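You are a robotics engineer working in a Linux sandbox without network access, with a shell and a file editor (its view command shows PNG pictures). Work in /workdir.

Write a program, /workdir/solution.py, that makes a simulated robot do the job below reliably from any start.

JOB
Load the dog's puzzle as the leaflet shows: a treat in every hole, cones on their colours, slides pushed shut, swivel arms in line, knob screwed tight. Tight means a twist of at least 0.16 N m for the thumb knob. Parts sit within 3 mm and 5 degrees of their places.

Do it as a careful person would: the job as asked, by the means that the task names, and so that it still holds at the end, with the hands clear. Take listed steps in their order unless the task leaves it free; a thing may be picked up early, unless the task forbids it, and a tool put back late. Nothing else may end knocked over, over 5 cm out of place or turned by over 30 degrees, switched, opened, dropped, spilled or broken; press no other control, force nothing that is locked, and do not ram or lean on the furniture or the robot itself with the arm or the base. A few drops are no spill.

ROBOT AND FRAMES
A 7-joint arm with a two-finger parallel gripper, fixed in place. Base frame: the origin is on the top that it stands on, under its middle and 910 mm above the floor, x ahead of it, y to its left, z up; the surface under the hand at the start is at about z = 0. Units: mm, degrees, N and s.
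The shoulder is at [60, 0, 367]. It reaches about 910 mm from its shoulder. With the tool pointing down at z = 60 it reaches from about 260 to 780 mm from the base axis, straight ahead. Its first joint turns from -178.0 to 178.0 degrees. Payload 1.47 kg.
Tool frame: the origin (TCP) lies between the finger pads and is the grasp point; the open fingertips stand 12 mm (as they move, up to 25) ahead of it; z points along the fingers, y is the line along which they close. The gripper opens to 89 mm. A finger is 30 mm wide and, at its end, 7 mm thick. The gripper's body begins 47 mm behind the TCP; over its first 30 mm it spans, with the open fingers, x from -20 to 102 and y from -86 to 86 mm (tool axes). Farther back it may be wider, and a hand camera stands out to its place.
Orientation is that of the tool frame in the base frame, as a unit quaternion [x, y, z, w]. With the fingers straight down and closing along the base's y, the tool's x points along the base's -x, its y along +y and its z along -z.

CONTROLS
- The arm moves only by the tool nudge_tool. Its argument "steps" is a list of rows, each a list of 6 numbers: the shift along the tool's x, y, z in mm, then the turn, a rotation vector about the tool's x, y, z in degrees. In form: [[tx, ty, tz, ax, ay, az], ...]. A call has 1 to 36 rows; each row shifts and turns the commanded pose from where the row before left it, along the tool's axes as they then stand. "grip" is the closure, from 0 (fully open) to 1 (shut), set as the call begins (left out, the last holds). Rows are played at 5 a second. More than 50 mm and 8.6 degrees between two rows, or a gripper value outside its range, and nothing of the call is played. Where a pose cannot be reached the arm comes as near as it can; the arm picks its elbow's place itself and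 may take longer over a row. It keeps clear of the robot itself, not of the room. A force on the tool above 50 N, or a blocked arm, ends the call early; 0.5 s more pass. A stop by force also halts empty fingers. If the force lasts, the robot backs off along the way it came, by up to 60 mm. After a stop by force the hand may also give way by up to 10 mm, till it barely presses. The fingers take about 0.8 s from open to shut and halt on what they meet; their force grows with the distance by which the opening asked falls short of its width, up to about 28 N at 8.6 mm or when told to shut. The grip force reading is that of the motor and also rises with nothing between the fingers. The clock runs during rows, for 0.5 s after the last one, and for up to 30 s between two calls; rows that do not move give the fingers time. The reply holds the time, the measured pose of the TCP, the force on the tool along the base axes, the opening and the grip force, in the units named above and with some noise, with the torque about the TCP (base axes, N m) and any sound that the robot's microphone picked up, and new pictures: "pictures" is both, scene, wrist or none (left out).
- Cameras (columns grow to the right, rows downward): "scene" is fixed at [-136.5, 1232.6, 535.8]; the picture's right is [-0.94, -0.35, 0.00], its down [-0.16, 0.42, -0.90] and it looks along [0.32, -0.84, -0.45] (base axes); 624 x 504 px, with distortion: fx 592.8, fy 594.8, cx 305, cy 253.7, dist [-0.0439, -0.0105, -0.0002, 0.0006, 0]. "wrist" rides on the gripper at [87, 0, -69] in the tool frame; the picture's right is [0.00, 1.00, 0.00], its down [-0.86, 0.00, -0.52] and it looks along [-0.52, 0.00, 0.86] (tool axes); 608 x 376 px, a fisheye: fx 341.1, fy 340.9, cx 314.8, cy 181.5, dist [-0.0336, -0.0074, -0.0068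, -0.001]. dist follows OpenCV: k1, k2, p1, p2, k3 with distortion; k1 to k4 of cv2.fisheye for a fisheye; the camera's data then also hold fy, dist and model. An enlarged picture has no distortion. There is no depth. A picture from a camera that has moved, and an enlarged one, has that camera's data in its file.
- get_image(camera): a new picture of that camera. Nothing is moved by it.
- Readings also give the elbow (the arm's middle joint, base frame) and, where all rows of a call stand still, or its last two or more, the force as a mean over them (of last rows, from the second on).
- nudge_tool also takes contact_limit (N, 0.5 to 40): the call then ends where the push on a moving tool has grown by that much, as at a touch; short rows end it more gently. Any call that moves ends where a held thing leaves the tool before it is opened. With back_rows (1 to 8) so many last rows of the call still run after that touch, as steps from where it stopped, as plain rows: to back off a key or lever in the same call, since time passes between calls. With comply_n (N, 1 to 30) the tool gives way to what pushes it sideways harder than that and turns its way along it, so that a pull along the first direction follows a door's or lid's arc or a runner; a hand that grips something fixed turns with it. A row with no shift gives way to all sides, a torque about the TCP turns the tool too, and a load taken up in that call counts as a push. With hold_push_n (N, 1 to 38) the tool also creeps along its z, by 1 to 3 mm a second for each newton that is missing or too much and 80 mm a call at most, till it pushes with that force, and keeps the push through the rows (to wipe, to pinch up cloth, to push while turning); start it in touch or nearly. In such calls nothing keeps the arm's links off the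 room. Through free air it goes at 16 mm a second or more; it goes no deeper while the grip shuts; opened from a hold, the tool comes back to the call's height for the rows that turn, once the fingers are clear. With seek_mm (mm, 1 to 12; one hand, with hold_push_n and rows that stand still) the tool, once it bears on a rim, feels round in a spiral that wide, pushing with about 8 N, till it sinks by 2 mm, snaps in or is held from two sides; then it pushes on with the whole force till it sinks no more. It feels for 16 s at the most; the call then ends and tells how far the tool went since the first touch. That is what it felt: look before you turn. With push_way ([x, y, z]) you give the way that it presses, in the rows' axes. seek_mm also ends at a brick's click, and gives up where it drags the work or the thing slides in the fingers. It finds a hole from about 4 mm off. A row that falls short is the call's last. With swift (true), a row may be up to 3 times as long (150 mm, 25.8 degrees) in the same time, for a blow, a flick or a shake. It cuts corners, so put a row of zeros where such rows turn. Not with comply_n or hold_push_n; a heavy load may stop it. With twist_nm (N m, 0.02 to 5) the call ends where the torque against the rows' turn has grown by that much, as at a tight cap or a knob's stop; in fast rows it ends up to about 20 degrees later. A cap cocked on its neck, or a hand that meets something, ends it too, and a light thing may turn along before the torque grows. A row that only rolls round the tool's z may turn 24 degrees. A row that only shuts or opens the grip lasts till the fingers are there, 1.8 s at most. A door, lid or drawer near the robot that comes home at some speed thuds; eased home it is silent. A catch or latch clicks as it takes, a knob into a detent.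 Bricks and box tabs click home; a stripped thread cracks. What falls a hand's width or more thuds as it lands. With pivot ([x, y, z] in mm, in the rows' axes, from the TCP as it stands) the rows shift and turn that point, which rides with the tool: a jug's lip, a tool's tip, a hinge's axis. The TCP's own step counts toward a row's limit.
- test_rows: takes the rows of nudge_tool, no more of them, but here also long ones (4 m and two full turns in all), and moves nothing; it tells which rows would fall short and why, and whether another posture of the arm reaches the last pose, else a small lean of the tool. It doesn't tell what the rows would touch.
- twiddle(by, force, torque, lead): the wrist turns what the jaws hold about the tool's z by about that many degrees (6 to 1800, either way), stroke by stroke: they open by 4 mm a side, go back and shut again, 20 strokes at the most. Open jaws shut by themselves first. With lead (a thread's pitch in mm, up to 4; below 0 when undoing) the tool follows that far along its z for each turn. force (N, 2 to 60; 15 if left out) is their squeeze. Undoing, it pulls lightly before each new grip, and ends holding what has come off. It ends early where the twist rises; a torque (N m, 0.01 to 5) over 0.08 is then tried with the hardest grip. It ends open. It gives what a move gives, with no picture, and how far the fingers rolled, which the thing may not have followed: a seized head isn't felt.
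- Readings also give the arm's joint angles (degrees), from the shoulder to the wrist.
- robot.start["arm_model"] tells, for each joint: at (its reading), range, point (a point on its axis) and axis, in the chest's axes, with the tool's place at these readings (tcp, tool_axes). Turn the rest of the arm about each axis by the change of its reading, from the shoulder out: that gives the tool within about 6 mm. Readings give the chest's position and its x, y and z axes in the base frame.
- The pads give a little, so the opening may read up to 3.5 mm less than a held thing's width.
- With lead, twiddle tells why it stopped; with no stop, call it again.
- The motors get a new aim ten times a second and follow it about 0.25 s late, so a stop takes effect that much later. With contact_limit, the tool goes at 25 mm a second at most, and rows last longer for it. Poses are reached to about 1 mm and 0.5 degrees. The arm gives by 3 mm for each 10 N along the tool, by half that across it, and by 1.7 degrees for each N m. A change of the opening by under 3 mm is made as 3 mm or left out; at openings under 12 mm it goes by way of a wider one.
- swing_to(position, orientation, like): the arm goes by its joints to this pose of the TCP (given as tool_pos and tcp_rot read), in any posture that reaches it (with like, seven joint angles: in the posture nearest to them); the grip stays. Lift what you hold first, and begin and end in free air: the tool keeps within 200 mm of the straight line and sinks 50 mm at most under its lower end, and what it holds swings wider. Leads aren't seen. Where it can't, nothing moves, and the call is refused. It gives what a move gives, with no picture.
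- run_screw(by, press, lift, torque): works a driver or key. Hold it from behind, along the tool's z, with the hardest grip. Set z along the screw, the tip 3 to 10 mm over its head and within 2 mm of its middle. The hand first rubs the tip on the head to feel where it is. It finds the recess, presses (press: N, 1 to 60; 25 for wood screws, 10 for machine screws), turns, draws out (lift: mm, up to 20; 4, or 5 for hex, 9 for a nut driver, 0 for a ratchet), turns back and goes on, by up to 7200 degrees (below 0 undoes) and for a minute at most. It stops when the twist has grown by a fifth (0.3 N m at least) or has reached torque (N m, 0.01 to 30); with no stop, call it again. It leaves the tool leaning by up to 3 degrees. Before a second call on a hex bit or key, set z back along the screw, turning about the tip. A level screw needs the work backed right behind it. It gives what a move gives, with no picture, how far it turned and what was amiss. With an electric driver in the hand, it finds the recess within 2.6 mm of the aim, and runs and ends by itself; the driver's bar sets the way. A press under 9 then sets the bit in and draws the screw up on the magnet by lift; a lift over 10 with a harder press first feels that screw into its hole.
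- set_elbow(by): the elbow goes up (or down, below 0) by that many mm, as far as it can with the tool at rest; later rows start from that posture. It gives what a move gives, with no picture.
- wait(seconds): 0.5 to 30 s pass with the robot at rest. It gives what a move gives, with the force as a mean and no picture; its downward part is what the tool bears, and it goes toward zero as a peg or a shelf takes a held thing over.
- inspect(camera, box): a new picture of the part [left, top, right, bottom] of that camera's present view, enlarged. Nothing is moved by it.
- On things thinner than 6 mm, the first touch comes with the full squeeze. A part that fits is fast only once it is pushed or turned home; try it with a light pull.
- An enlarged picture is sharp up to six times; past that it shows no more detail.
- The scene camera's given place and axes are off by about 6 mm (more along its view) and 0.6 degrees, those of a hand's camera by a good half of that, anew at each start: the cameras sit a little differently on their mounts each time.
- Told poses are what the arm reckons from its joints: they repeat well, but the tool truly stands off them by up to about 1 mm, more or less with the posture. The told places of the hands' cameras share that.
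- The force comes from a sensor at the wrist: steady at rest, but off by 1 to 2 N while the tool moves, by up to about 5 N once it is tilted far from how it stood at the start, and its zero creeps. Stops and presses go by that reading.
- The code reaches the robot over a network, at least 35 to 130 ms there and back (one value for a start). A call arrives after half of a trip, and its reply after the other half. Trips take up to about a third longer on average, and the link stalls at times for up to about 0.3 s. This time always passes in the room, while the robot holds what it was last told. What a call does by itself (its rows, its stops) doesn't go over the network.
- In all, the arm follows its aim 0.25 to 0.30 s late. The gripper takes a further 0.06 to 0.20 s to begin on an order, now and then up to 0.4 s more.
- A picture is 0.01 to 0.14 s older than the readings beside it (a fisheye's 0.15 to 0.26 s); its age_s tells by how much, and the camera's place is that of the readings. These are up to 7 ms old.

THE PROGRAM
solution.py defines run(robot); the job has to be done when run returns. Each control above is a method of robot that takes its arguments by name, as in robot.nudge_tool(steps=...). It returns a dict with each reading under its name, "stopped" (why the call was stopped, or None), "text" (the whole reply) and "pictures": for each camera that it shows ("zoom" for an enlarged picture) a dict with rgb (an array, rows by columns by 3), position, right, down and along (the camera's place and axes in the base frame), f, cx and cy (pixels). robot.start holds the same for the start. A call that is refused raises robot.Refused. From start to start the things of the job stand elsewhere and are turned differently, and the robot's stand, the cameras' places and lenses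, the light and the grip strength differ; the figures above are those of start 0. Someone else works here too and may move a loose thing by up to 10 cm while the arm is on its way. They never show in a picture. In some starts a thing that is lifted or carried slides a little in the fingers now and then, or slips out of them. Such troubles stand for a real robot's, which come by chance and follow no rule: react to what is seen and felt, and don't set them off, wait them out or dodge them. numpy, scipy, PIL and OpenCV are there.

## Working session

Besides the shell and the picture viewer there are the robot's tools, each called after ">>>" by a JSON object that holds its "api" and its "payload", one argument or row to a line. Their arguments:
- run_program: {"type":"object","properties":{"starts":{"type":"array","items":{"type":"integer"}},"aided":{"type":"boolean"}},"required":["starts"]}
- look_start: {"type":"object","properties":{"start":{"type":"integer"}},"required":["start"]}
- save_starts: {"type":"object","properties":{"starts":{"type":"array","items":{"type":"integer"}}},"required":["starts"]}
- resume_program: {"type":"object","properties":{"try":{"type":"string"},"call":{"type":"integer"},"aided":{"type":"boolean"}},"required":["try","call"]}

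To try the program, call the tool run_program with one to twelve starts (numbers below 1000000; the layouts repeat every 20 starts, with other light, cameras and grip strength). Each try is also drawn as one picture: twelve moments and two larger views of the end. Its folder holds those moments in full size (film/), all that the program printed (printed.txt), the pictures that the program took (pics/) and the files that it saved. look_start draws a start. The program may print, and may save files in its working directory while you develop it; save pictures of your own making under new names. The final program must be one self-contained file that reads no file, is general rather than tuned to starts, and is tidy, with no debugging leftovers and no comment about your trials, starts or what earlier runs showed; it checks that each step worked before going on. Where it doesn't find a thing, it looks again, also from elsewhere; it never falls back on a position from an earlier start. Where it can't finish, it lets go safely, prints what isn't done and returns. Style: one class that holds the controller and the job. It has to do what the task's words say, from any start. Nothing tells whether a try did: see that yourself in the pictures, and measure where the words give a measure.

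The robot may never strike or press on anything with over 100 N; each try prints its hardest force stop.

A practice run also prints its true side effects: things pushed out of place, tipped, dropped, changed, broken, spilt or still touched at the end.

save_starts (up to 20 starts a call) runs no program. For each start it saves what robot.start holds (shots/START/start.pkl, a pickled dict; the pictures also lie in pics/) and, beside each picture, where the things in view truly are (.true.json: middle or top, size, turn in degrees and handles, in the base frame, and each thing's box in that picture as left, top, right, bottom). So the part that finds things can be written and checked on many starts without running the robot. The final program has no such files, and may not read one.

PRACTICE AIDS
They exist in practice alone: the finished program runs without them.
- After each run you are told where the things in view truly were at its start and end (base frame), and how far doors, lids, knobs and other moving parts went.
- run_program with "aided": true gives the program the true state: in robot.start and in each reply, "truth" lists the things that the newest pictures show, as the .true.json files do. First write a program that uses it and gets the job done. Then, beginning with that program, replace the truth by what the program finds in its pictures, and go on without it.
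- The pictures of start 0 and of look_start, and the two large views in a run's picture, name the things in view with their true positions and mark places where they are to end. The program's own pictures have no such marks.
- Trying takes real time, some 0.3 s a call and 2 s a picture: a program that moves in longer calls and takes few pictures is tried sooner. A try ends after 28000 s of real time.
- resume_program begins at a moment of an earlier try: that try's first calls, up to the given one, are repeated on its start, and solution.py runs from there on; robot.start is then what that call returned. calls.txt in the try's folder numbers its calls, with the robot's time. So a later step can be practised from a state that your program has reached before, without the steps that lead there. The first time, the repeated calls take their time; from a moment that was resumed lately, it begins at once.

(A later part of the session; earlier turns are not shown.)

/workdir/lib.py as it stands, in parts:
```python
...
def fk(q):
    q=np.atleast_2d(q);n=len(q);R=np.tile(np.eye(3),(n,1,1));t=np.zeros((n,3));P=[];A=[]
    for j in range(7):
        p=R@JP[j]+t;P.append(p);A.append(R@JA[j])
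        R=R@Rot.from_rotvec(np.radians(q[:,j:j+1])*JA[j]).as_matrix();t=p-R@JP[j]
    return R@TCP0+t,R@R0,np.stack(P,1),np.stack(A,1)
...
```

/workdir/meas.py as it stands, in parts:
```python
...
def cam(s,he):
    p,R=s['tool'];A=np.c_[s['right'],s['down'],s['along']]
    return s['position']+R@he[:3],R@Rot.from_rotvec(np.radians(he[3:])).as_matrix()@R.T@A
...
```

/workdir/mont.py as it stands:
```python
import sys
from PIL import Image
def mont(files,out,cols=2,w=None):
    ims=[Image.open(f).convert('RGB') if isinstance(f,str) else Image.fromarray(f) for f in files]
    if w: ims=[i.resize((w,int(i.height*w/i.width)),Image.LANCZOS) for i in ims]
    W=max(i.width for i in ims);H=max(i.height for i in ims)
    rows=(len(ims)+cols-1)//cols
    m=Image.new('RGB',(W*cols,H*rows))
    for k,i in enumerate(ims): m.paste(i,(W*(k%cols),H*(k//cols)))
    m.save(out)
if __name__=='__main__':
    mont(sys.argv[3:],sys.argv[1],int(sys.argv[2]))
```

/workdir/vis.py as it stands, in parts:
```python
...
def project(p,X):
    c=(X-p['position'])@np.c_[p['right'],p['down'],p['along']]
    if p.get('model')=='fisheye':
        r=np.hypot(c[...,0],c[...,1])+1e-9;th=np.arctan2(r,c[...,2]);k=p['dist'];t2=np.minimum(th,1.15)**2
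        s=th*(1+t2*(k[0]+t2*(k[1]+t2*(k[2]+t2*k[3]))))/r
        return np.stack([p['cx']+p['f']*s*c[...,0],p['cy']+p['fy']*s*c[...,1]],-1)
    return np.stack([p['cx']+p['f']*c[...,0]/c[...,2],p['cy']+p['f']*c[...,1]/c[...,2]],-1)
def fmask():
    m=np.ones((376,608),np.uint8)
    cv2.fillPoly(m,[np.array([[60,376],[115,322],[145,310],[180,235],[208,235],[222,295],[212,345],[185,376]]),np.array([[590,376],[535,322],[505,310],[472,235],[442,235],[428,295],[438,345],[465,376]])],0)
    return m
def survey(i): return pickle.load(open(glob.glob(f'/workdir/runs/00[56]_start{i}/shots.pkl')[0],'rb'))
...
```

View /workdir/runs/009_start6/film.png

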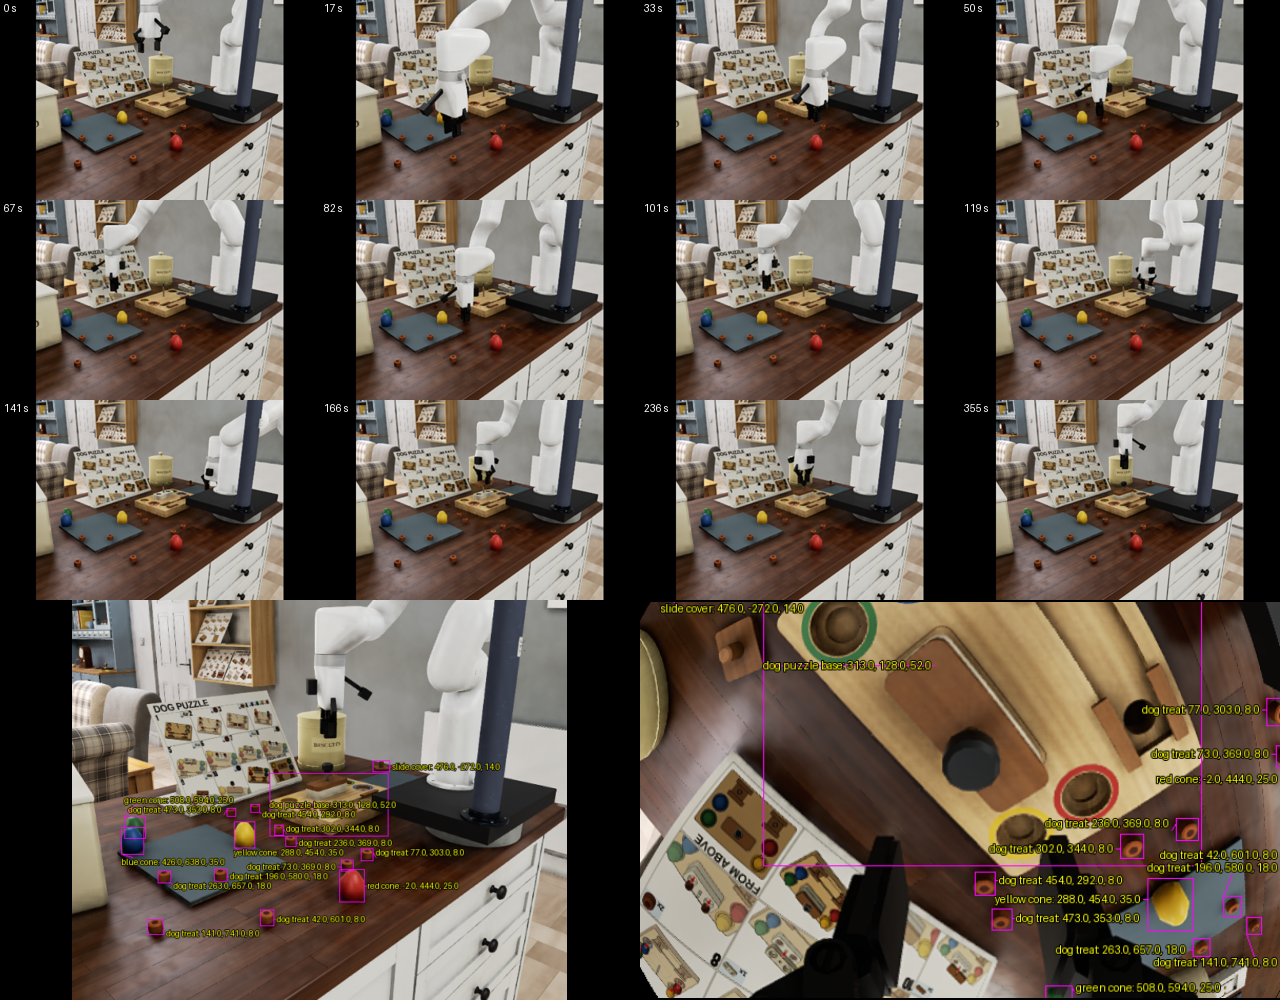

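```bash
cd /workdir
python -c "
import json,glob,collections
c=collections.defaultdict(set)
for i in range(20):
  for f in glob.glob(f'shots/{i}/pics/*.true.json'):
    T=json.load(open(f))
    if i==0: print(f,str(T)[:600])
    for t in (T if isinstance(T,list) else T['things']):
      c[t['name']].add(tuple(t.get('size',[])))
for k,v in c.items(): print(k,list(v)[:8])
"; grep -l test_rows e*.py; python -c "
from vis import *
S=survey(3)
mont([s['rgb'] for s in S],'pics/a.png',3)
for s in S: print(s['tool'][0].round(),s['position'].round(),s['along'].round(2))
"
```

```text
shots/0/pics/000_wrist.true.json {'time_s': 0.0, 'things': [{'name': 'dog puzzle base', 'centre': [270.0, 185.0, 52.0], 'size': [300.0, 210.0, 104.0], 'yaw': -90.0, 'tilt': 0, 'foot_top_z': [0.0, 105.0], 'box': [32, -109, 304, 94]}, {'name': 'dog treat', 'centre': [25.0, 266.0, 8.0], 'size': [22.0, 22.0, 16.0], 'yaw': -26.0, 'tilt': 0, 'foot_top_z': [0.0, 16.0], 'box': [233, -174, 256, -164]}, {'name': 'dog treat', 'centre': [231.0, 643.0, 18.0], 'size': [22.0, 22.0, 16.0], 'yaw': 162.0, 'tilt': 0, 'foot_top_z': [10.0, 26.0], 'box': [521, -34, 546, -10]}, {'name': 'dog treat', 'centre': [92.0, 607.0, 8.0], 'size': [22.0, 22.0
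shots/0/pics/000_scene.true.json {'time_s': 0.0, 'things': [{'name': 'dog puzzle base', 'centre': [270.0, 185.0, 52.0], 'size': [300.0, 210.0, 104.0], 'yaw': -90.0, 'tilt': 0, 'foot_top_z': [0.0, 105.0], 'box': [229, 198, 368, 287]}, {'name': 'dog treat', 'centre': [25.0, 266.0, 8.0], 'size': [22.0, 22.0, 16.0], 'yaw': -26.0, 'tilt': 0, 'foot_top_z': [0.0, 16.0], 'box': [406, 276, 419, 287]}, {'name': 'dog treat', 'centre': [231.0, 643.0, 18.0], 'size': [22.0, 22.0, 16.0], 'yaw': 162.0, 'tilt': 0, 'foot_top_z': [10.0, 26.0], 'box': [208, 361, 224, 378]}, {'name': 'dog treat', 'centre': [92.0, 607.0, 8.0], 'size': [22.0, 22.0,
dog puzzle base [(300.0, 210.0, 104.0)]
dog treat [(22.0, 22.0, 16.0)]
red cone [(42.0, 42.0, 50.0)]
yellow cone [(42.0, 42.0, 50.0)]
green cone [(42.0, 42.0, 50.0)]
blue cone [(42.0, 42.0, 50.0)]
slide cover [(50.0, 46.0, 28.0)]
e1.py
[-77. 376. 430.] [-90. 412. 534.] [ 0. -0. -1.]
[106. 518. 430.] [107. 530. 540.] [ 0.02  0.24 -0.97]
[164. 386. 430.] [177. 433. 530.] [-0.03 -0.1  -0.99]
[359. 426. 430.] [366. 435. 540.] [ 0.14  0.2  -0.97]
[366. 257. 430.] [404. 288. 530.] [-0.08 -0.07 -0.99]
[531. 219. 430.] [543. 224. 541.] [ 0.22  0.1  -0.97]
[454.  69. 430.] [502.  78. 530.] [-0.1  -0.02 -0.99]
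[ 454. -144.  429.] [ 491. -157.  534.] [-0. -0. -1.]
[ 330. -322.  430.] [ 355. -352.  534.] [-0.  0. -1.]
[ 134. -414.  430.] [ 141. -452.  534.] [-0.  0. -1.]
[ -83. -394.  430.] [ -96. -430.  534.] [ 0.  0. -1.]
```

View /workdir/pics/a.png

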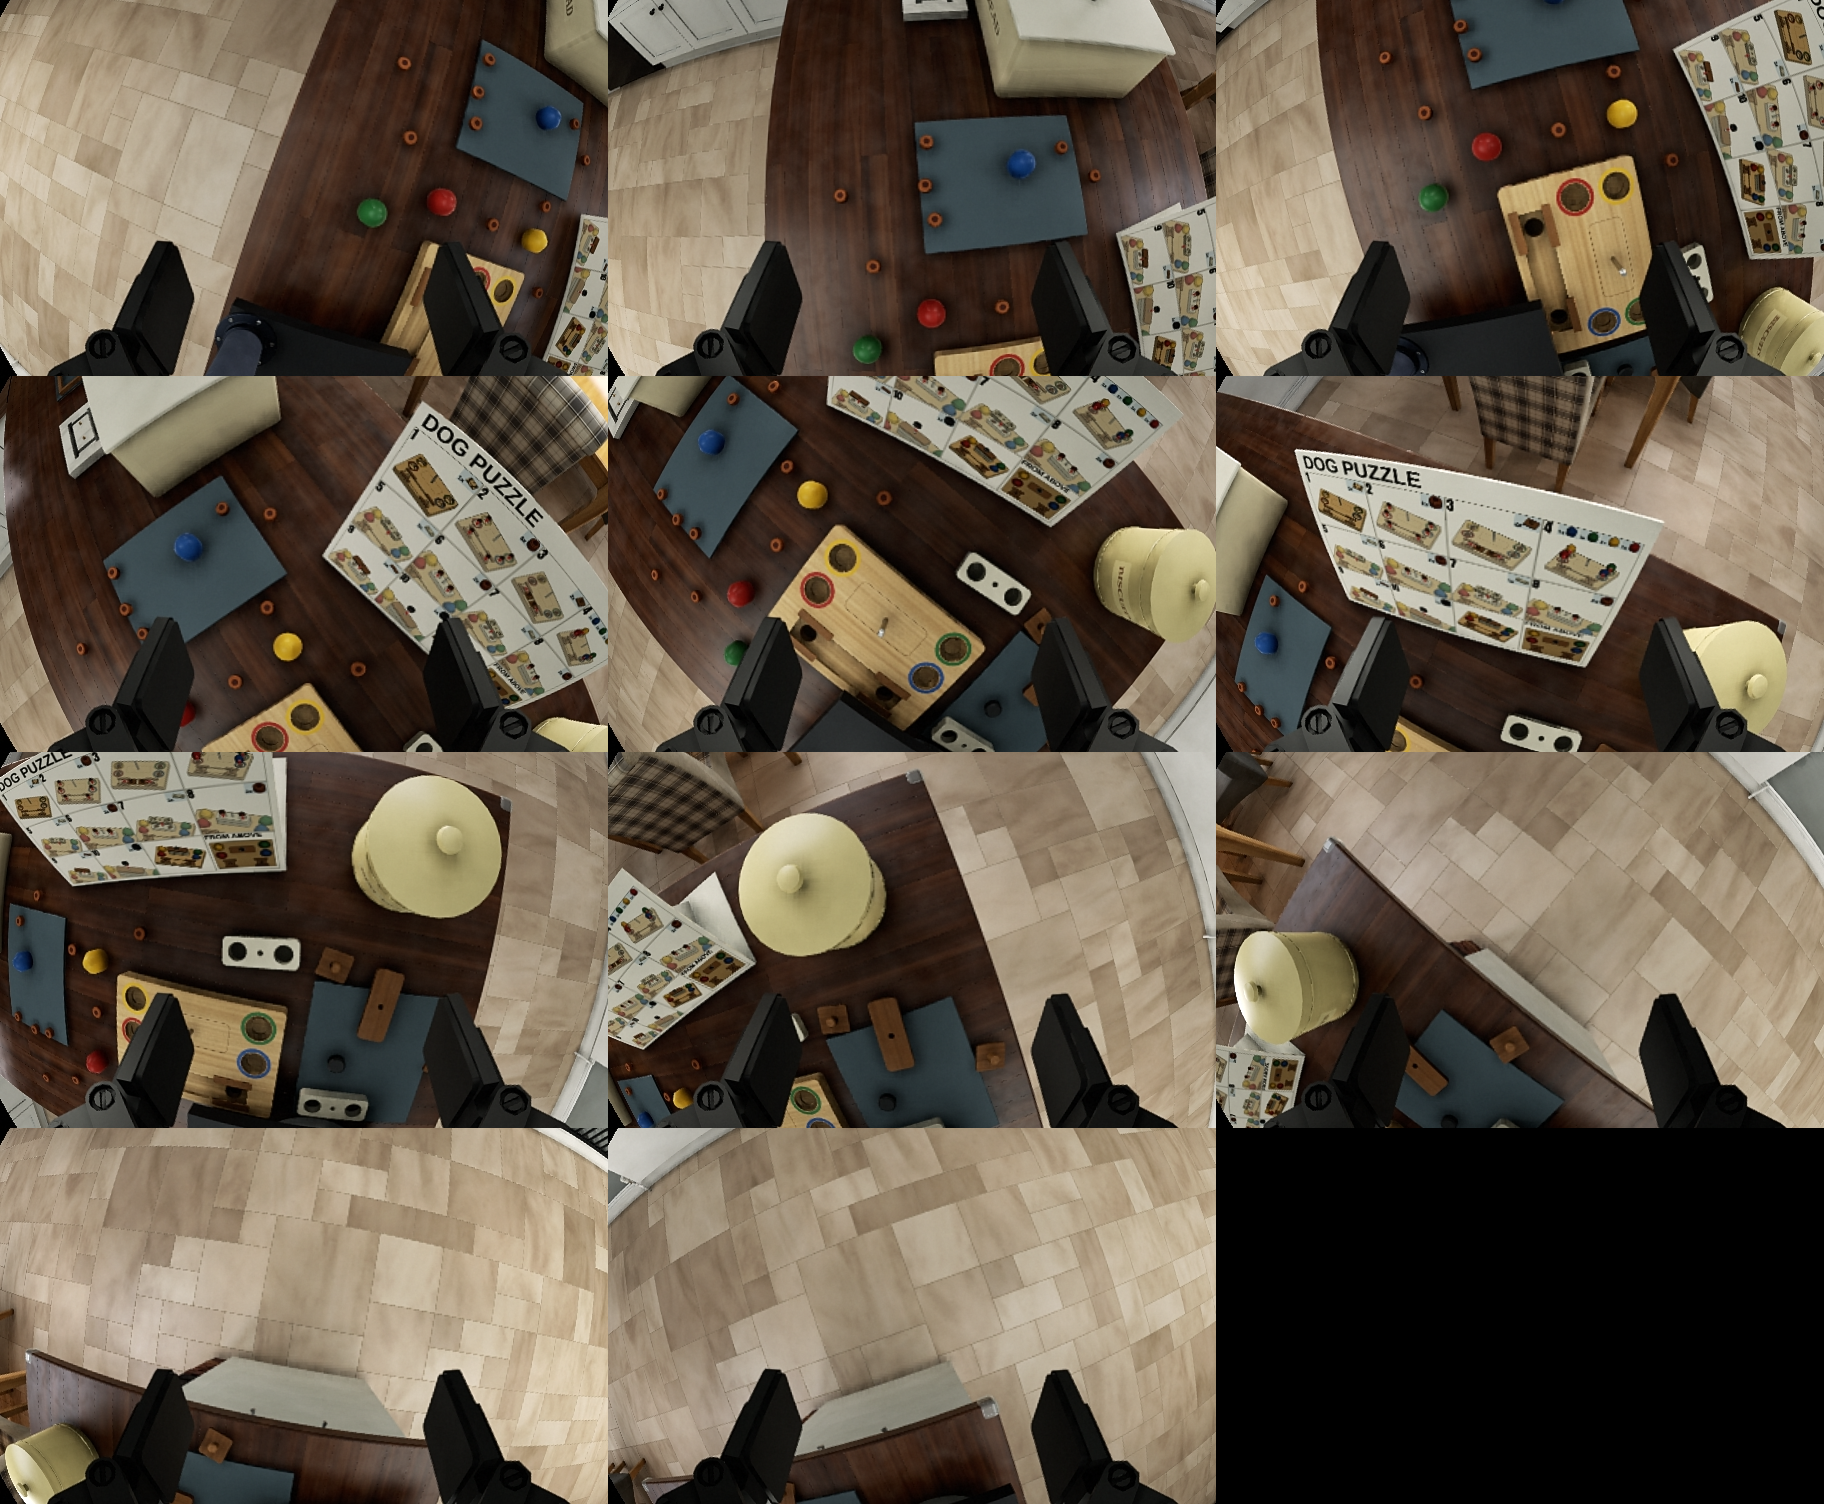

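```bash
cd /workdir; cat > g1.py <<'E'
import pickle,cv2,numpy as np,itertools
from vis import project
from mont import mont
S=[s for s in pickle.load(open('runs/009_start6/shots.pkl','rb')) if s['tag']=='hand']
def tip(w): return 25.2-57.4+np.sqrt(57.4**2-((w-17)/2)**2)
def boxes(w):
    t=tip(w);h=w/2;B=[]
    for s in(1,-1):
        B+=[(-15,15,s*h,s*(h+7),t-12,t),(-15,15,s*h,s*(h+13),t-48,t-12),(-11,11,s*(h-8),s*(h+42),t-105,t-48)]
    B+=[(-20,20,-52,52,-77,-47),(-37,37,-52,52,-150,-77),(72,102,-15,15,-90,-58),(30,85,-6,6,-135,-80),(-62,-37,-16,16,-135,-95),(-43,43,-60,60,-250,-150)]
    return B
ims=[]
for s in S:
    p,R=s['tool'];k=2
    im=cv2.resize((255*(s['rgb']/255.)**.6).astype(np.uint8),None,fx=k,fy=k,interpolation=cv2.INTER_CUBIC)
    for b in boxes(s['w']):
        V=np.array(list(itertools.product(b[:2],b[2:4],b[4:])),float);uv=(project(s,V@R.T+p)+.5)*k
        for i in range(8):
            for j in(1,2,4):
                if i<i^j: cv2.line(im,tuple(uv[i].astype(int)),tuple(uv[i^j].astype(int)),(0,255,0),1,cv2.LINE_AA)
    ims.append(im[150:900,250:900]);print(s['position'],R.T@(s['position']-p))
mont(ims[:3],'pics/a.png',3)
E
python g1.py
```

```text
[-487.2 1033.   441.8] [ 207.07624258 -699.94104769 -240.88129757]
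[-487.2 1033.   441.8] [ 700.62334468  205.90633302 -240.69256513]
[-487.2 1033.   441.8] [ 700.62334468  205.90633302 -240.69256513]
[-487.2 1033.   441.8] [ 700.62354158  205.90629824 -240.79256493]
```

View /workdir/pics/a.png

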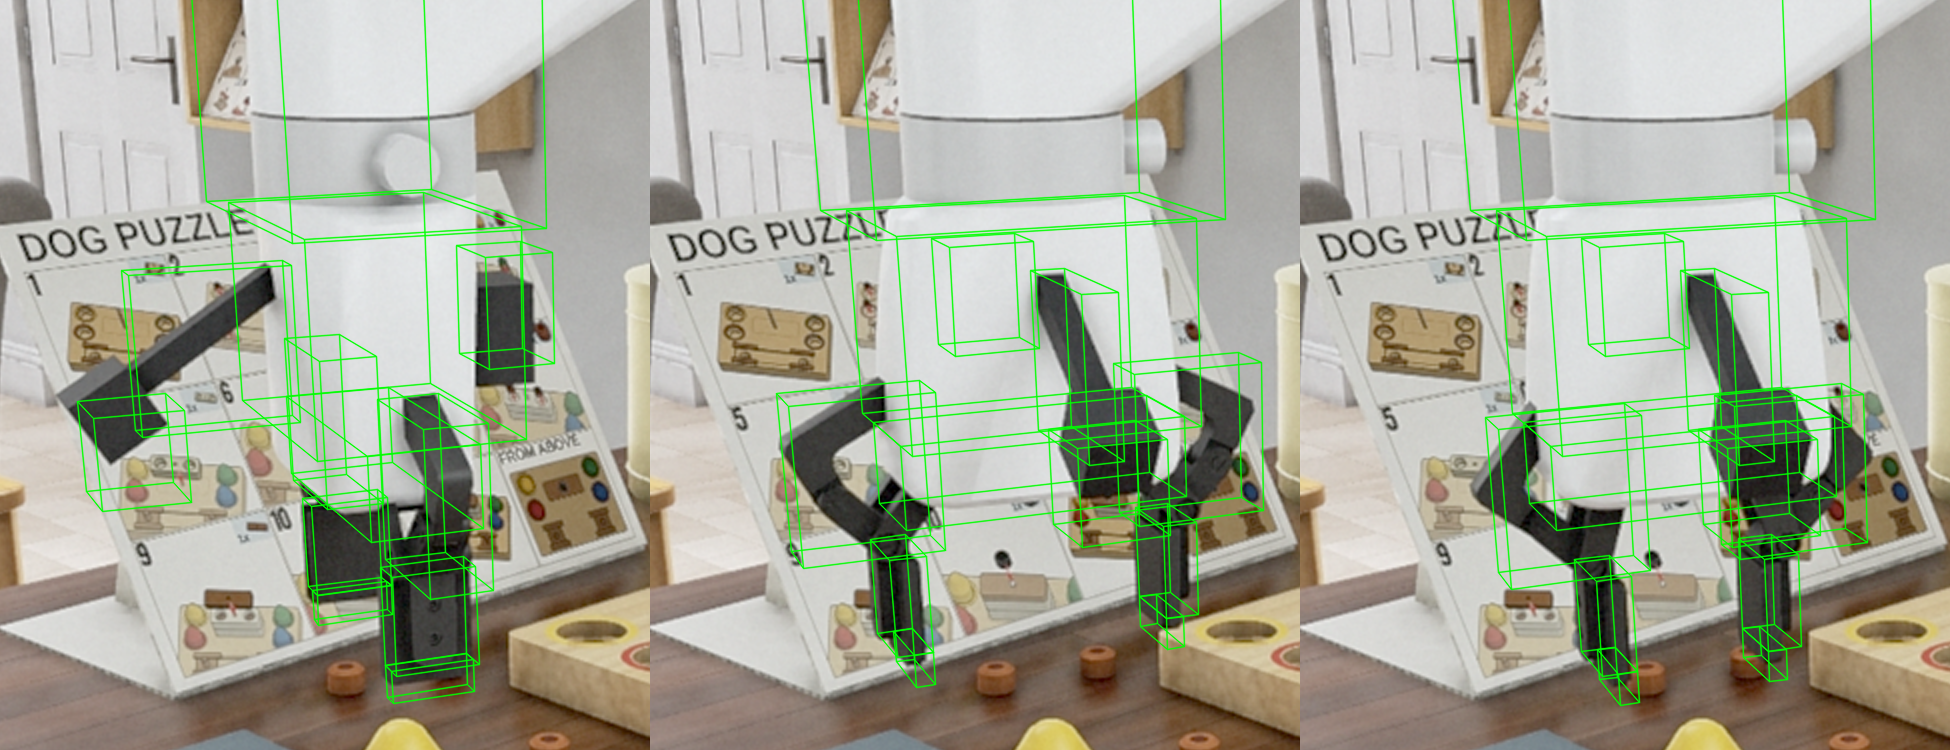

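```bash
cd /workdir; cat > g2.py <<'E'
import pickle,cv2,numpy as np,itertools
from vis import project
from meas import cam
from mont import mont
he=pickle.load(open('he6.pkl','rb'));print(he)
he=he[1] if isinstance(he,tuple) else he
A=pickle.load(open('runs/009_start6/shots.pkl','rb'))
S=[A[8],A[16],A[-1],A[13]]
def tip(w): return 25.2-57.4+np.sqrt(57.4**2-((w-17)/2)**2)
def boxes(w):
    t=tip(w);h=w/2;B=[]
    for s in(1,-1):
        B+=[(-15,15,s*h,s*(h+7),t-42,t),(-9,9,s*(h+7),s*(h+13),t-45,t-8)]
    return B
ims=[]
for s in S:
    p,R=s['tool'];k=900/608;s=dict(s);c,M=cam(s,he);s['position']=c;s['right'],s['down'],s['along']=M.T
    im=cv2.resize((255*(s['rgb']/255.)**.4).astype(np.uint8),None,fx=k,fy=k,interpolation=cv2.INTER_CUBIC)
    for b in boxes(s['w']):
        V=np.array(list(itertools.product(b[:2],b[2:4],b[4:])),float);uv=(project(s,V@R.T+p)+.5)*k
        for i in range(8):
            for j in(1,2,4):
                if i<i^j: cv2.line(im,tuple(uv[i].astype(int)),tuple(uv[i^j].astype(int)),(0,255,0),1,cv2.LINE_AA)
    ims.append(im)
mont(ims,'pics/a.png',2,700)
E
python g2.py
```

```text
({'x': np.float64(313.1722881475171), 'y': np.float64(128.33664812823335), 'yaw': np.float64(-88.64234244285016), 'h': np.float64(34.289730730796194), 'a': np.float64(109.79830548151944), 'b1': np.float64(69.9402388292081), 'b2': np.float64(5.082344676655403), 'r': np.float64(28.074077522305952), 'W': np.float64(300.0891511353392), 'H': np.float64(210.41239196747398), 'pY': np.float64(39.9085801393257), 'pr': np.float64(2.7900736840041485), 'pz': np.float64(104.48283249097574)}, array([-5.55, -0.64,  6.98, -0.39,  0.21, -0.02]))
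```

View /workdir/pics/a.png

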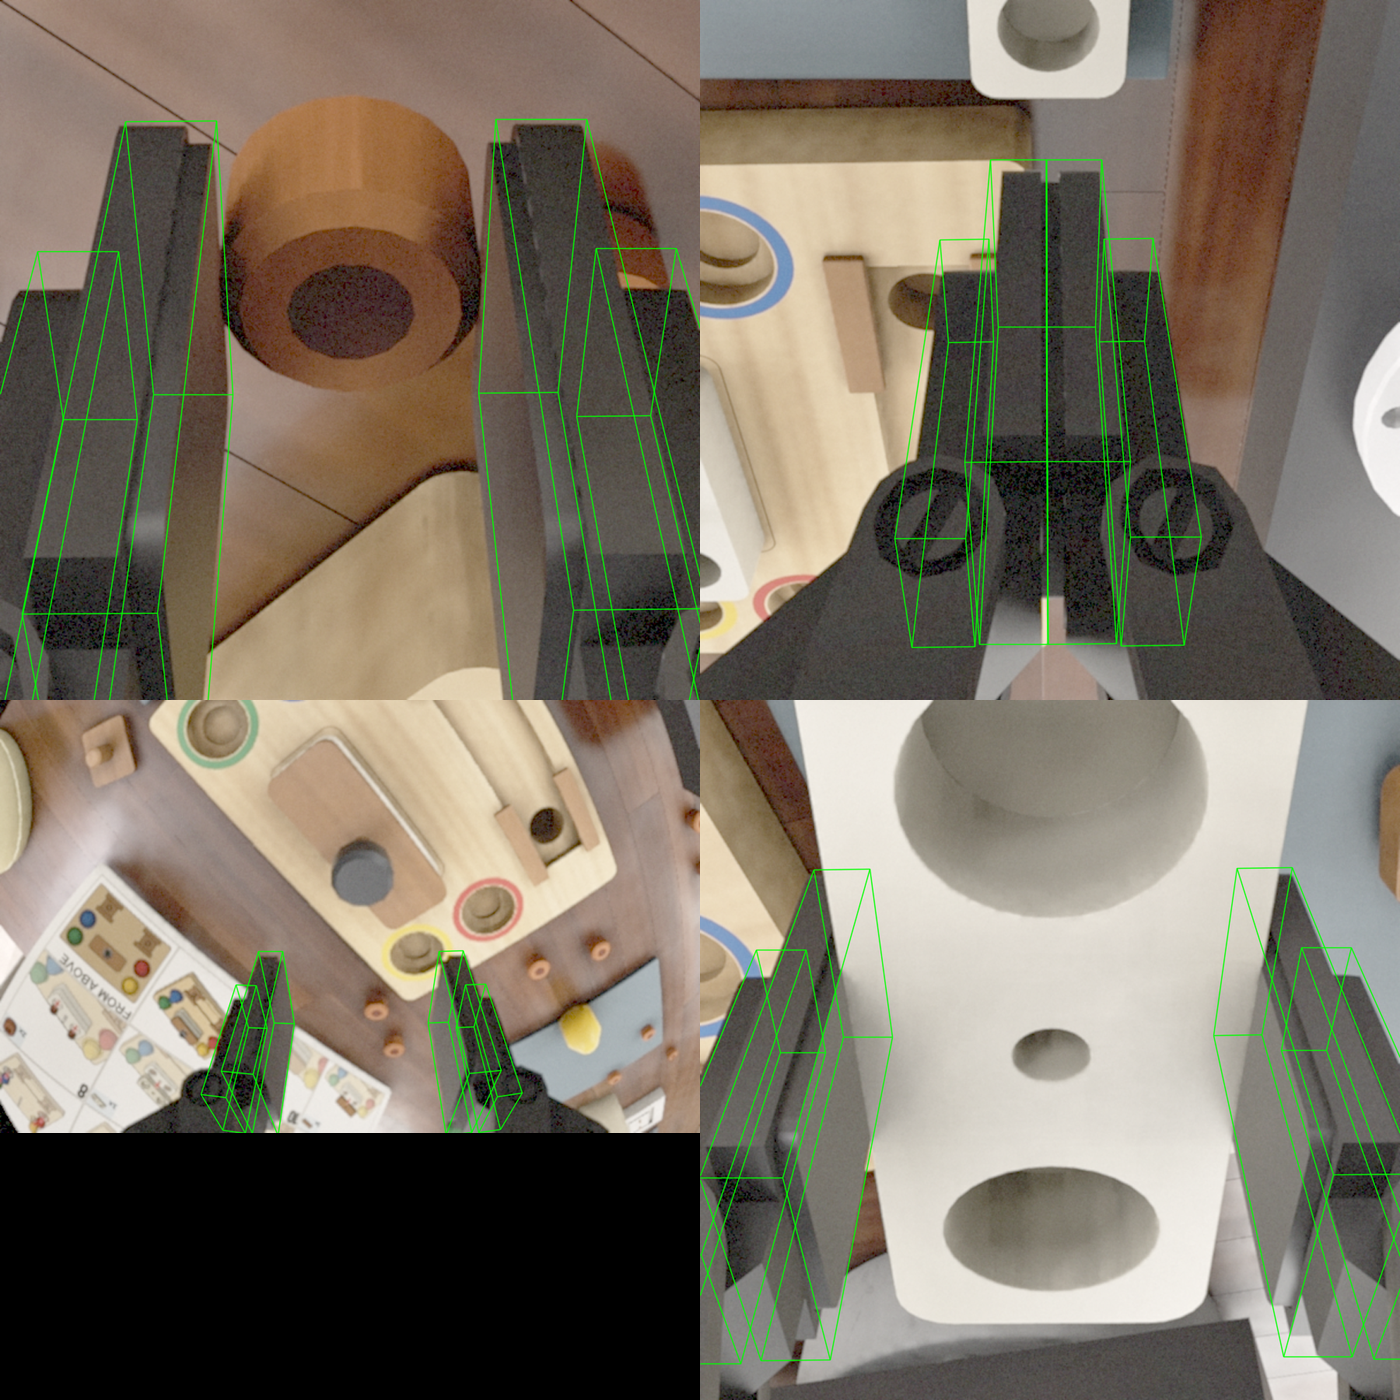

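```bash
cd /workdir
python -c "import matplotlib" ; cat > c1.py <<'E'
from vis import *
ims=[]
for i in range(20):
    S=survey(i);T=json.load(open(f'shots/{i}/pics/000_scene.true.json'))['things']
    b=np.array(T[0]['centre']);a=np.radians(T[0]['yaw']);ex=np.array([np.cos(a),np.sin(a),0]);ey=np.array([-ex[1],ex[0],0])
    u,v=np.meshgrid(np.arange(-720,540,2.6),np.arange(440,-440,-2.6))
    X=np.r_[b[:2],15]+u[...,None]*ex+v[...,None]*ey
    out=np.zeros(X.shape,np.uint8);best=np.full(X.shape[:2],1e9)
    for p in S:
        uv=project(p,X).astype(np.float32)
        ok=cv2.remap(fmask(),uv,None,cv2.INTER_NEAREST)>0
        d=np.hypot(X[...,0]-p['position'][0],X[...,1]-p['position'][1]);d[~ok]=1e10
        im=cv2.remap(p['rgb'],uv,None,cv2.INTER_LINEAR);m=d<best;out[m]=im[m];best[m]=d[m]
    cv2.putText(out,str(i),(10,30),0,1,(255,0,255),2);ims.append(out)
mont(ims,'pics/a.png',4)
E
python c1.py
```

```text
Traceback (most recent call last):
  File "<string>", line 1, in <module>
    import matplotlib
ModuleNotFoundError: No module named 'matplotlib'
```

View /workdir/pics/a.png

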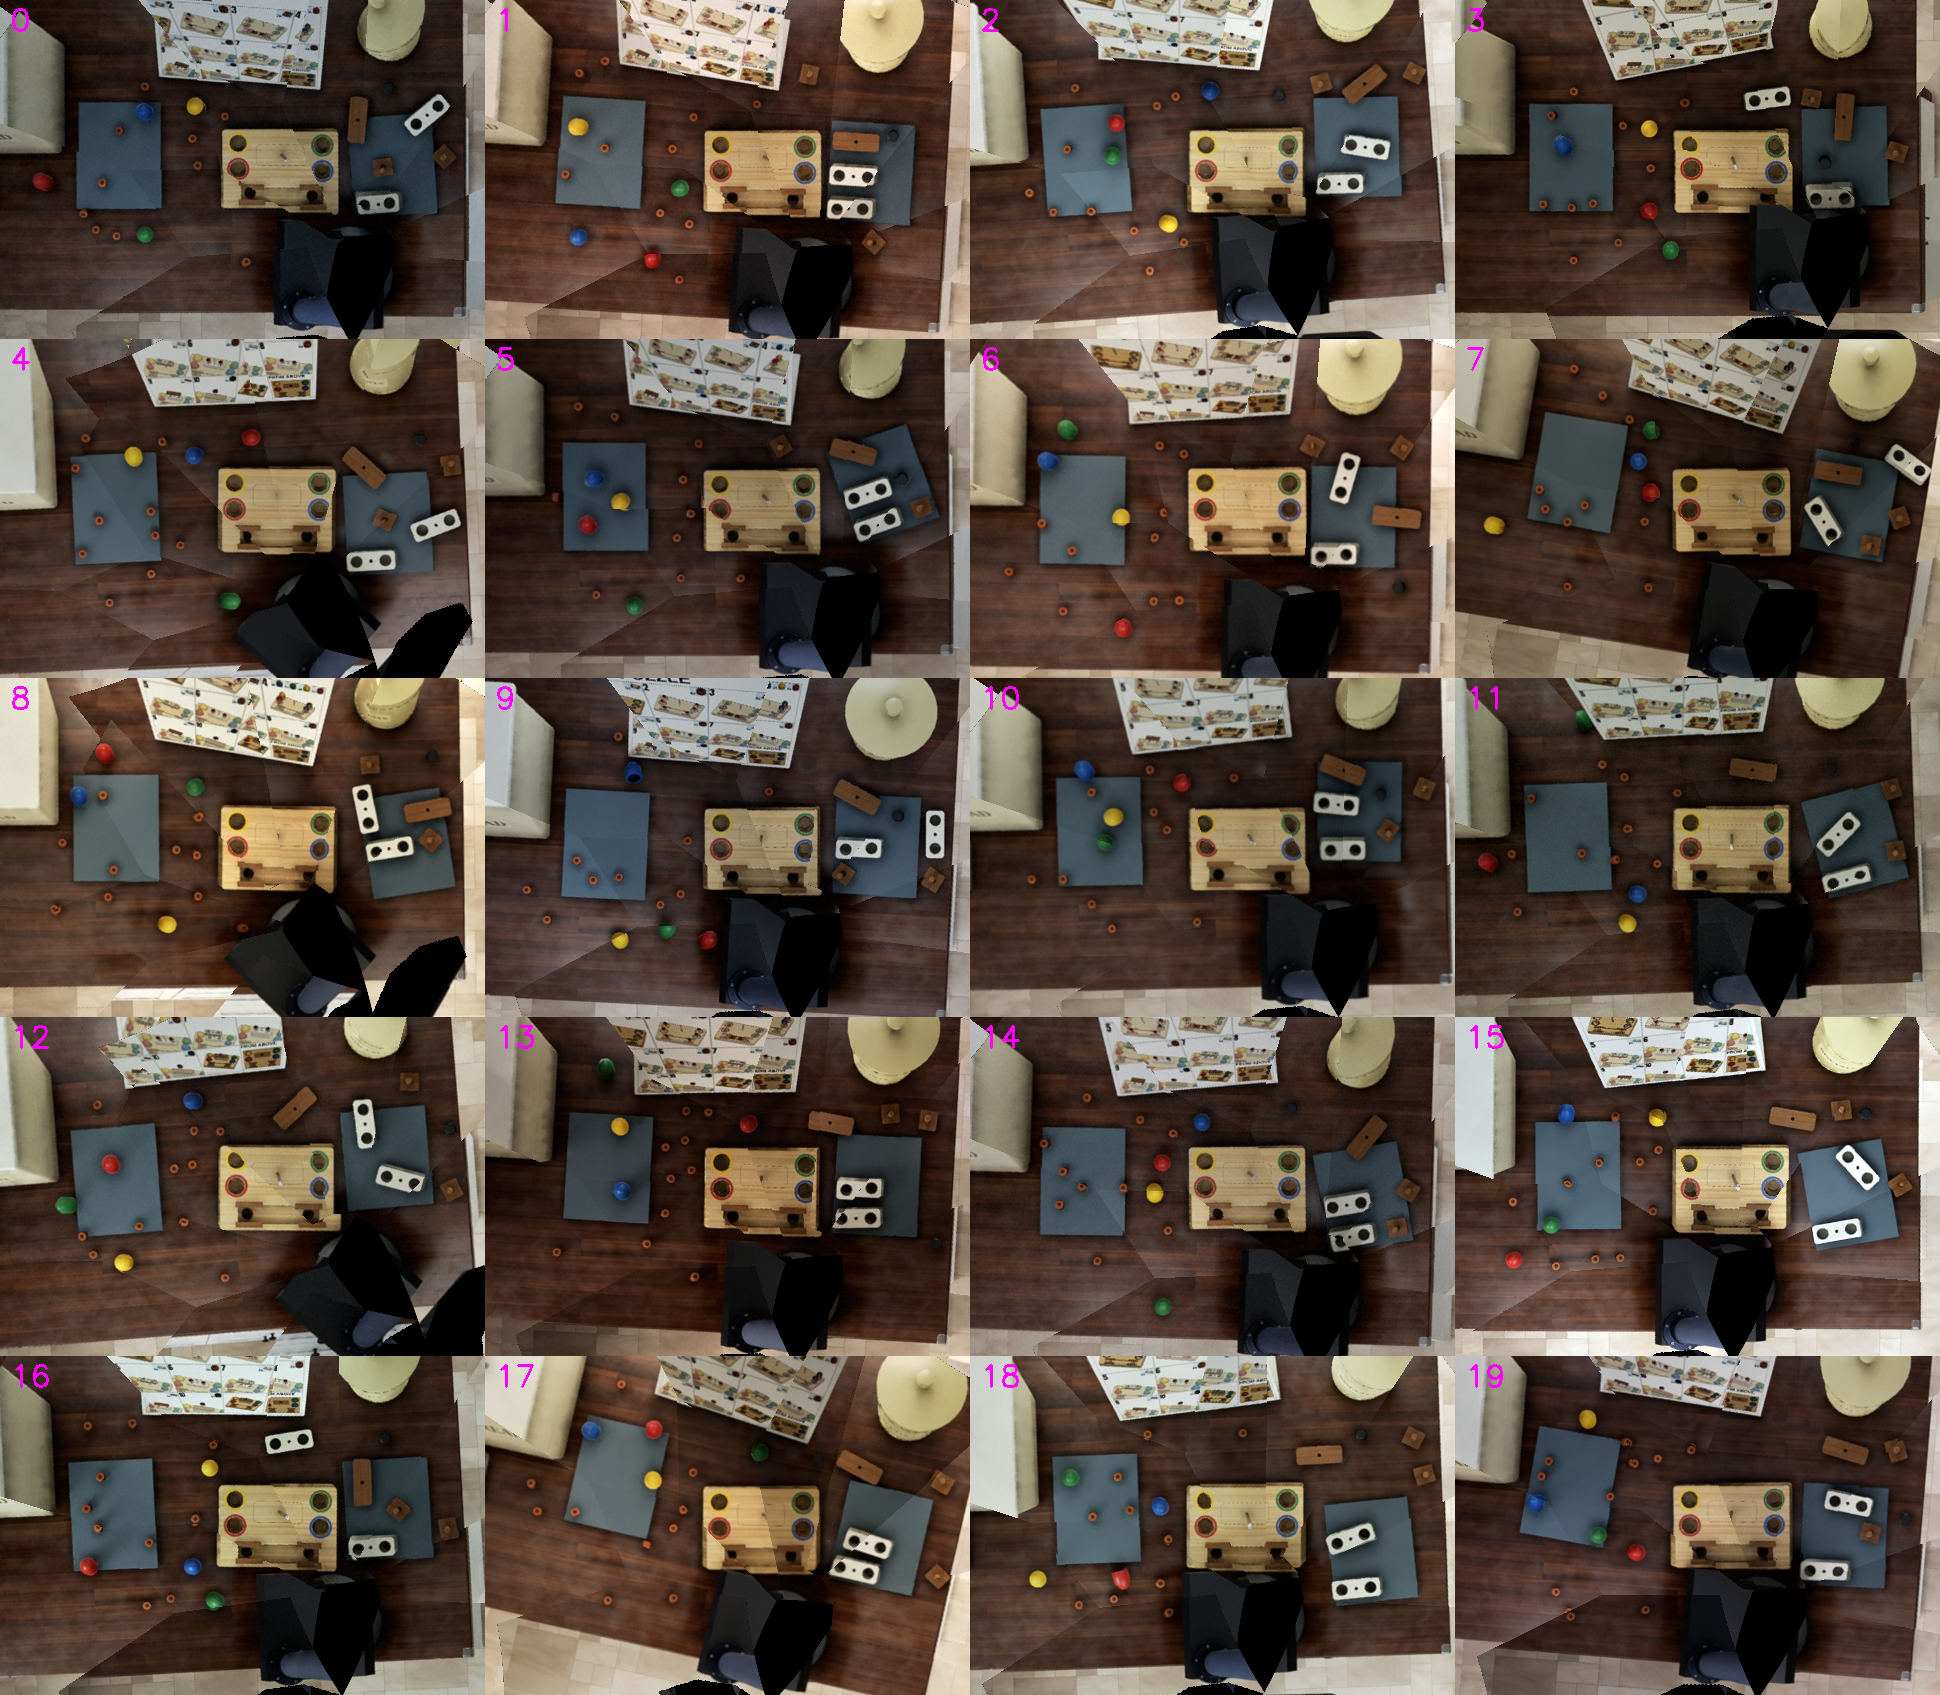

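```bash
cd /workdir; cat > c2.py <<'E'
from vis import *
np.set_printoptions(precision=2,suppress=True,linewidth=200)
def feat(c): 
    l=np.log(c+4.);return np.stack([l[...,0]-l[...,1],l[...,1]-l[...,2],l.max(-1)],-1)
for i in range(20):
    S=survey(i);T=json.load(open(f'shots/{i}/pics/000_scene.true.json'))['things'];o={}
    b=np.array(T[0]['centre']);a=np.radians(T[0]['yaw']);ex=np.array([np.cos(a),np.sin(a),0]);ey=np.array([-ex[1],ex[0],0])
    for p in S:
        im=p['rgb'].astype(np.float32)
        def patch(X,h):
            u,v=project(p,np.array(X,float)).round().astype(int)
            if h<u<607-h and h<v<375-h and fmask()[v-h:v+h,u-h:u+h].all() and np.hypot(*(p['position'][:2]-X[:2]))<300: return feat(im[v-h:v+h,u-h:u+h].reshape(-1,3))
        f=patch(np.r_[b[:2],34]+80*ey,8)
        if f is not None:o.setdefault('wood',[]).append(np.median(f,0))
        for t in T:
            if 'treat' in t['name'] and t['centre'][2]<10:
                f=patch(t['centre'],14)
                if f is not None:
                    k=np.argsort(f[:,2]+f[:,0]+f[:,1])[-60:];o.setdefault('treat',[]).append(np.median(f[k],0));o.setdefault('ctr',[]).append(np.median(f,0))
            if 'cone' in t['name']:
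                f=patch(t['centre'],6)
                if f is not None:o.setdefault(t['name'][:3],[]).append(np.median(f,0))
    print(i,*[f"{k}{np.median(o[k],0)}" for k in['wood','treat','ctr','red','yel','gre','blu'] if k in o])
E
python c2.py
```

```text
0 wood[0.12 0.31 5.03] treat[0.52 0.45 4.69] ctr[0.33 0.17 3.9 ] red[1.32 0.03 4.78] yel[0.18 1.3  5.08] gre[-0.8   0.46  4.7 ] blu[-0.79 -0.69  4.79]
1 wood[0.22 0.41 5.25] treat[0.64 0.55 5.02] ctr[0.55 0.34 4.22] red[1.26 0.14 5.21] yel[0.2  1.19 5.41] gre[-0.63  0.59  4.74] blu[-0.58 -0.55  4.93]
2 wood[0.12 0.33 5.33] treat[0.56 0.49 5.02] ctr[0.38 0.22 4.2 ] red[1.23 0.12 5.14] yel[0.13 1.11 5.46] gre[-0.76  0.56  4.7 ] blu[-0.71 -0.61  4.69]
3 wood[0.19 0.44 5.13] treat[0.6  0.59 4.75] ctr[0.51 0.4  3.87] red[1.28 0.17 4.97] yel[0.2  1.28 5.3 ] gre[-0.72  0.62  4.53] blu[-0.79 -0.6   4.74]
4 wood[0.16 0.36 5.14] treat[0.54 0.49 4.93] ctr[0.41 0.25 4.22] red[1.39 0.18 4.86] yel[0.16 1.3  5.23] gre[-0.81  0.62  4.6 ] blu[-0.69 -0.61  4.82]
5 wood[0.16 0.35 5.01] treat[0.58 0.49 4.68] ctr[0.46 0.26 3.82] red[1.32 0.08 4.81] yel[0.2  1.28 5.17] gre[-0.77  0.52  4.53] blu[-0.73 -0.65  4.8 ]
6 wood[0.21 0.42 5.29] treat[0.62 0.56 5.  ] ctr[0.45 0.27 4.26] red[1.32 0.16 5.1 ] yel[0.18 1.18 5.39] gre[-0.76  0.66  4.63] blu[-0.77 -0.62  4.88]
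7 wood[0.21 0.48 5.02] treat[0.62 0.6  4.81] ctr[0.46 0.34 3.99] red[1.31 0.2  4.93] yel[0.23 1.46 5.22] gre[-0.78  0.71  4.38] blu[-0.66 -0.55  4.71]
8 wood[0.21 0.46 5.36] treat[0.61 0.59 5.04] ctr[0.42 0.35 4.43] red[1.48 0.28 5.03] yel[0.15 1.32 5.47] gre[-0.72  0.67  4.73] blu[-0.69 -0.52  4.87]
9 wood[0.13 0.3  5.05] treat[0.53 0.44 4.86] ctr[0.34 0.11 4.04] red[1.5  0.06 4.73] yel[0.17 1.3  5.29] gre[-0.86  0.54  4.55] blu[-0.85 -0.75  4.53]
10 wood[0.16 0.39 5.11] treat[0.58 0.53 4.81] ctr[0.42 0.27 3.97] red[1.25 0.14 4.87] yel[0.15 1.23 5.26] gre[-0.73  0.54  4.72] blu[-0.68 -0.59  4.9 ]
11 wood[0.15 0.42 5.1 ] treat[0.58 0.6  4.65] ctr[0.44 0.38 3.76] red[1.38 0.2  4.74] yel[0.15 1.23 5.23] gre[-0.86  0.68  4.38] blu[-0.69 -0.57  4.76]
12 wood[0.14 0.38 5.23] treat[0.53 0.51 5.03] ctr[0.42 0.3  4.19] red[1.21 0.13 5.1 ] yel[0.12 1.18 5.43] gre[-0.8   0.65  4.65] blu[-0.73 -0.59  4.85]
13 wood[0.25 0.46 5.11] treat[0.71 0.67 4.69] ctr[0.64 0.41 3.71] red[1.49 0.24 4.62] yel[0.29 1.42 5.19] gre[-0.8   0.79  4.03] blu[-0.64 -0.59  4.77]
14 wood[0.15 0.34 5.14] treat[0.57 0.49 4.89] ctr[0.47 0.27 4.03] red[1.19 0.09 4.99] yel[0.14 1.16 5.25] gre[-0.74  0.55  4.64] blu[-0.7  -0.64  4.65]
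15 wood[0.12 0.3  5.34] treat[0.5  0.44 5.13] ctr[0.4  0.2  4.37] red[1.16 0.07 5.28] yel[0.21 1.35 5.31] gre[-0.73  0.49  4.97] blu[-0.69 -0.62  5.13]
16 wood[0.12 0.39 5.22] treat[0.55 0.51 4.85] ctr[0.43 0.34 4.01] red[1.4  0.18 4.78] yel[0.11 1.2  5.29] gre[-0.79  0.58  4.68] blu[-0.69 -0.56  5.08]
17 wood[0.23 0.47 5.19] treat[0.58 0.55 5.11] ctr[0.48 0.33 4.28] red[1.18 0.2  5.2 ] yel[0.16 1.15 5.42] gre[-0.76  0.81  4.02] blu[-0.56 -0.47  4.95]
18 wood[0.11 0.35 5.25] treat[0.53 0.51 4.94] ctr[0.41 0.32 3.97] red[1.11 0.09 5.19] yel[0.12 1.18 5.3 ] gre[-0.74  0.57  4.72] blu[-0.63 -0.51  5.1 ]
19 wood[0.17 0.31 5.2 ] treat[0.59 0.45 4.84] ctr[0.44 0.14 3.91] red[1.27 0.05 5.08] yel[0.24 1.36 5.2 ] gre[-0.74  0.49  4.52] blu[-0.82 -0.72  5.02]
```

```bash
cd /workdir; python -c "
import pickle,numpy as np
from lib import fk
for i in (0,4,9):
  s=pickle.load(open(f'shots/{i}/start.pkl','rb'))
  if i==0: print([k for k in s]); print(s['arm_model']); print({k:(v if k!='rgb' else 0) for k,v in s['pictures']['wrist'].items()})
  print(s['tool_pos'],fk(np.array(s['joint angles']))[0],s['chest position'],s['chest axes'],s['elbow'])
"; grep -h -A3 -i "test" runs/00[234]_start0/printed.txt | cut -c1-420 | head -30; grep -n test_rows e1.py
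```

```text
['stopped', 'text', 't', 'tool_pos', 'tcp_rot', 'ft_force', 'wrist_torque', 'gripper_width', 'grasp_force', 'joint angles', 'elbow', 'chest position', 'chest axes', 'pictures', 'arm_model']
{'at': [39.92, 3.43, 7.05, 109.9, -0.49, 66.71, -132.88], 'range': [[-175.0, 175.0], [-116.0, 118.0], [-175.0, 175.0], [-3.0, 181.0], [-175.0, 175.0], [-95.0, 178.0], [-175.0, 175.0]], 'point': [[60.0, 0.0, 0.0], [60.0, 0.0, 0.0], [73.5, 11.3, 292.5], [109.2, 49.6, 289.4], [344.5, 302.2, 225.0], [344.5, 302.2, 225.0], [396.2, 357.9, 128.0]], 'axis': [[0.0, 0.0, 1.0], [-0.6418, 0.7669, 0.0], [0.0459, 0.0384, 0.9982], [-0.7309, 0.6825, 0.0074], [0.6247, 0.6732, -0.3957], [-0.7332, 0.68, -0.0005], [0.0002, -0.0006, -1.0]], 'slides': [False, False, False, False, False, False, False], 'tcp': [396.2, 357.8, -21.8], 'tool_axes': [[-1.0, -0.0007, -0.0002], [-0.0007, 1.0, -0.0006], [0.0002, -0.0006, -1.0]]}
{'position': array([309.5, 357.3, 414.9]), 'right': array([-0.,  1., -0.]), 'down': array([0.86, 0.  , 0.52]), 'along': array([ 0.52,  0.  , -0.86]), 'f': 341.1, 'cx': 314.8, 'cy': 181.5, 'fy': 340.9, 'dist': array([-0.03, -0.01, -0.01, -0.  ]), 'model': 'fisheye', 'age_s': 0.195, 'rgb': 0}
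[396.1, 357.8, 345.2] [[396.72 357.39 345.49]] [0.0, -0.0, 367.0] [[1.0, 0.0004, 0.0], [-0.0004, 1.0, 0.0], [0.0, 0.0, 1.0]] [109.0, 49.9, 656.0]
[387.1, -283.0, 320.1] [[ 387.2  -282.88  320.73]] [-0.1, -0.0, 366.9] [[1.0, -0.0002, 0.0], [0.0002, 1.0, 0.0], [0.0, 0.0, 1.0]] [76.1, -10.0, 663.9]
[461.2, -40.1, 329.9] [[461.11 -39.95 329.71]] [0.1, 0.1, 366.9] [[1.0, 0.0004, 0.0], [-0.0004, 1.0, 0.0], [0.0, 0.0, 1.0]] [141.0, 235.8, 529.0]
23:        print(p,t,ik(np.array(p,float),down(0,t)),robot.test_rows(steps=d.rows(np.array(p,float),down(0,t)))['text'])
```

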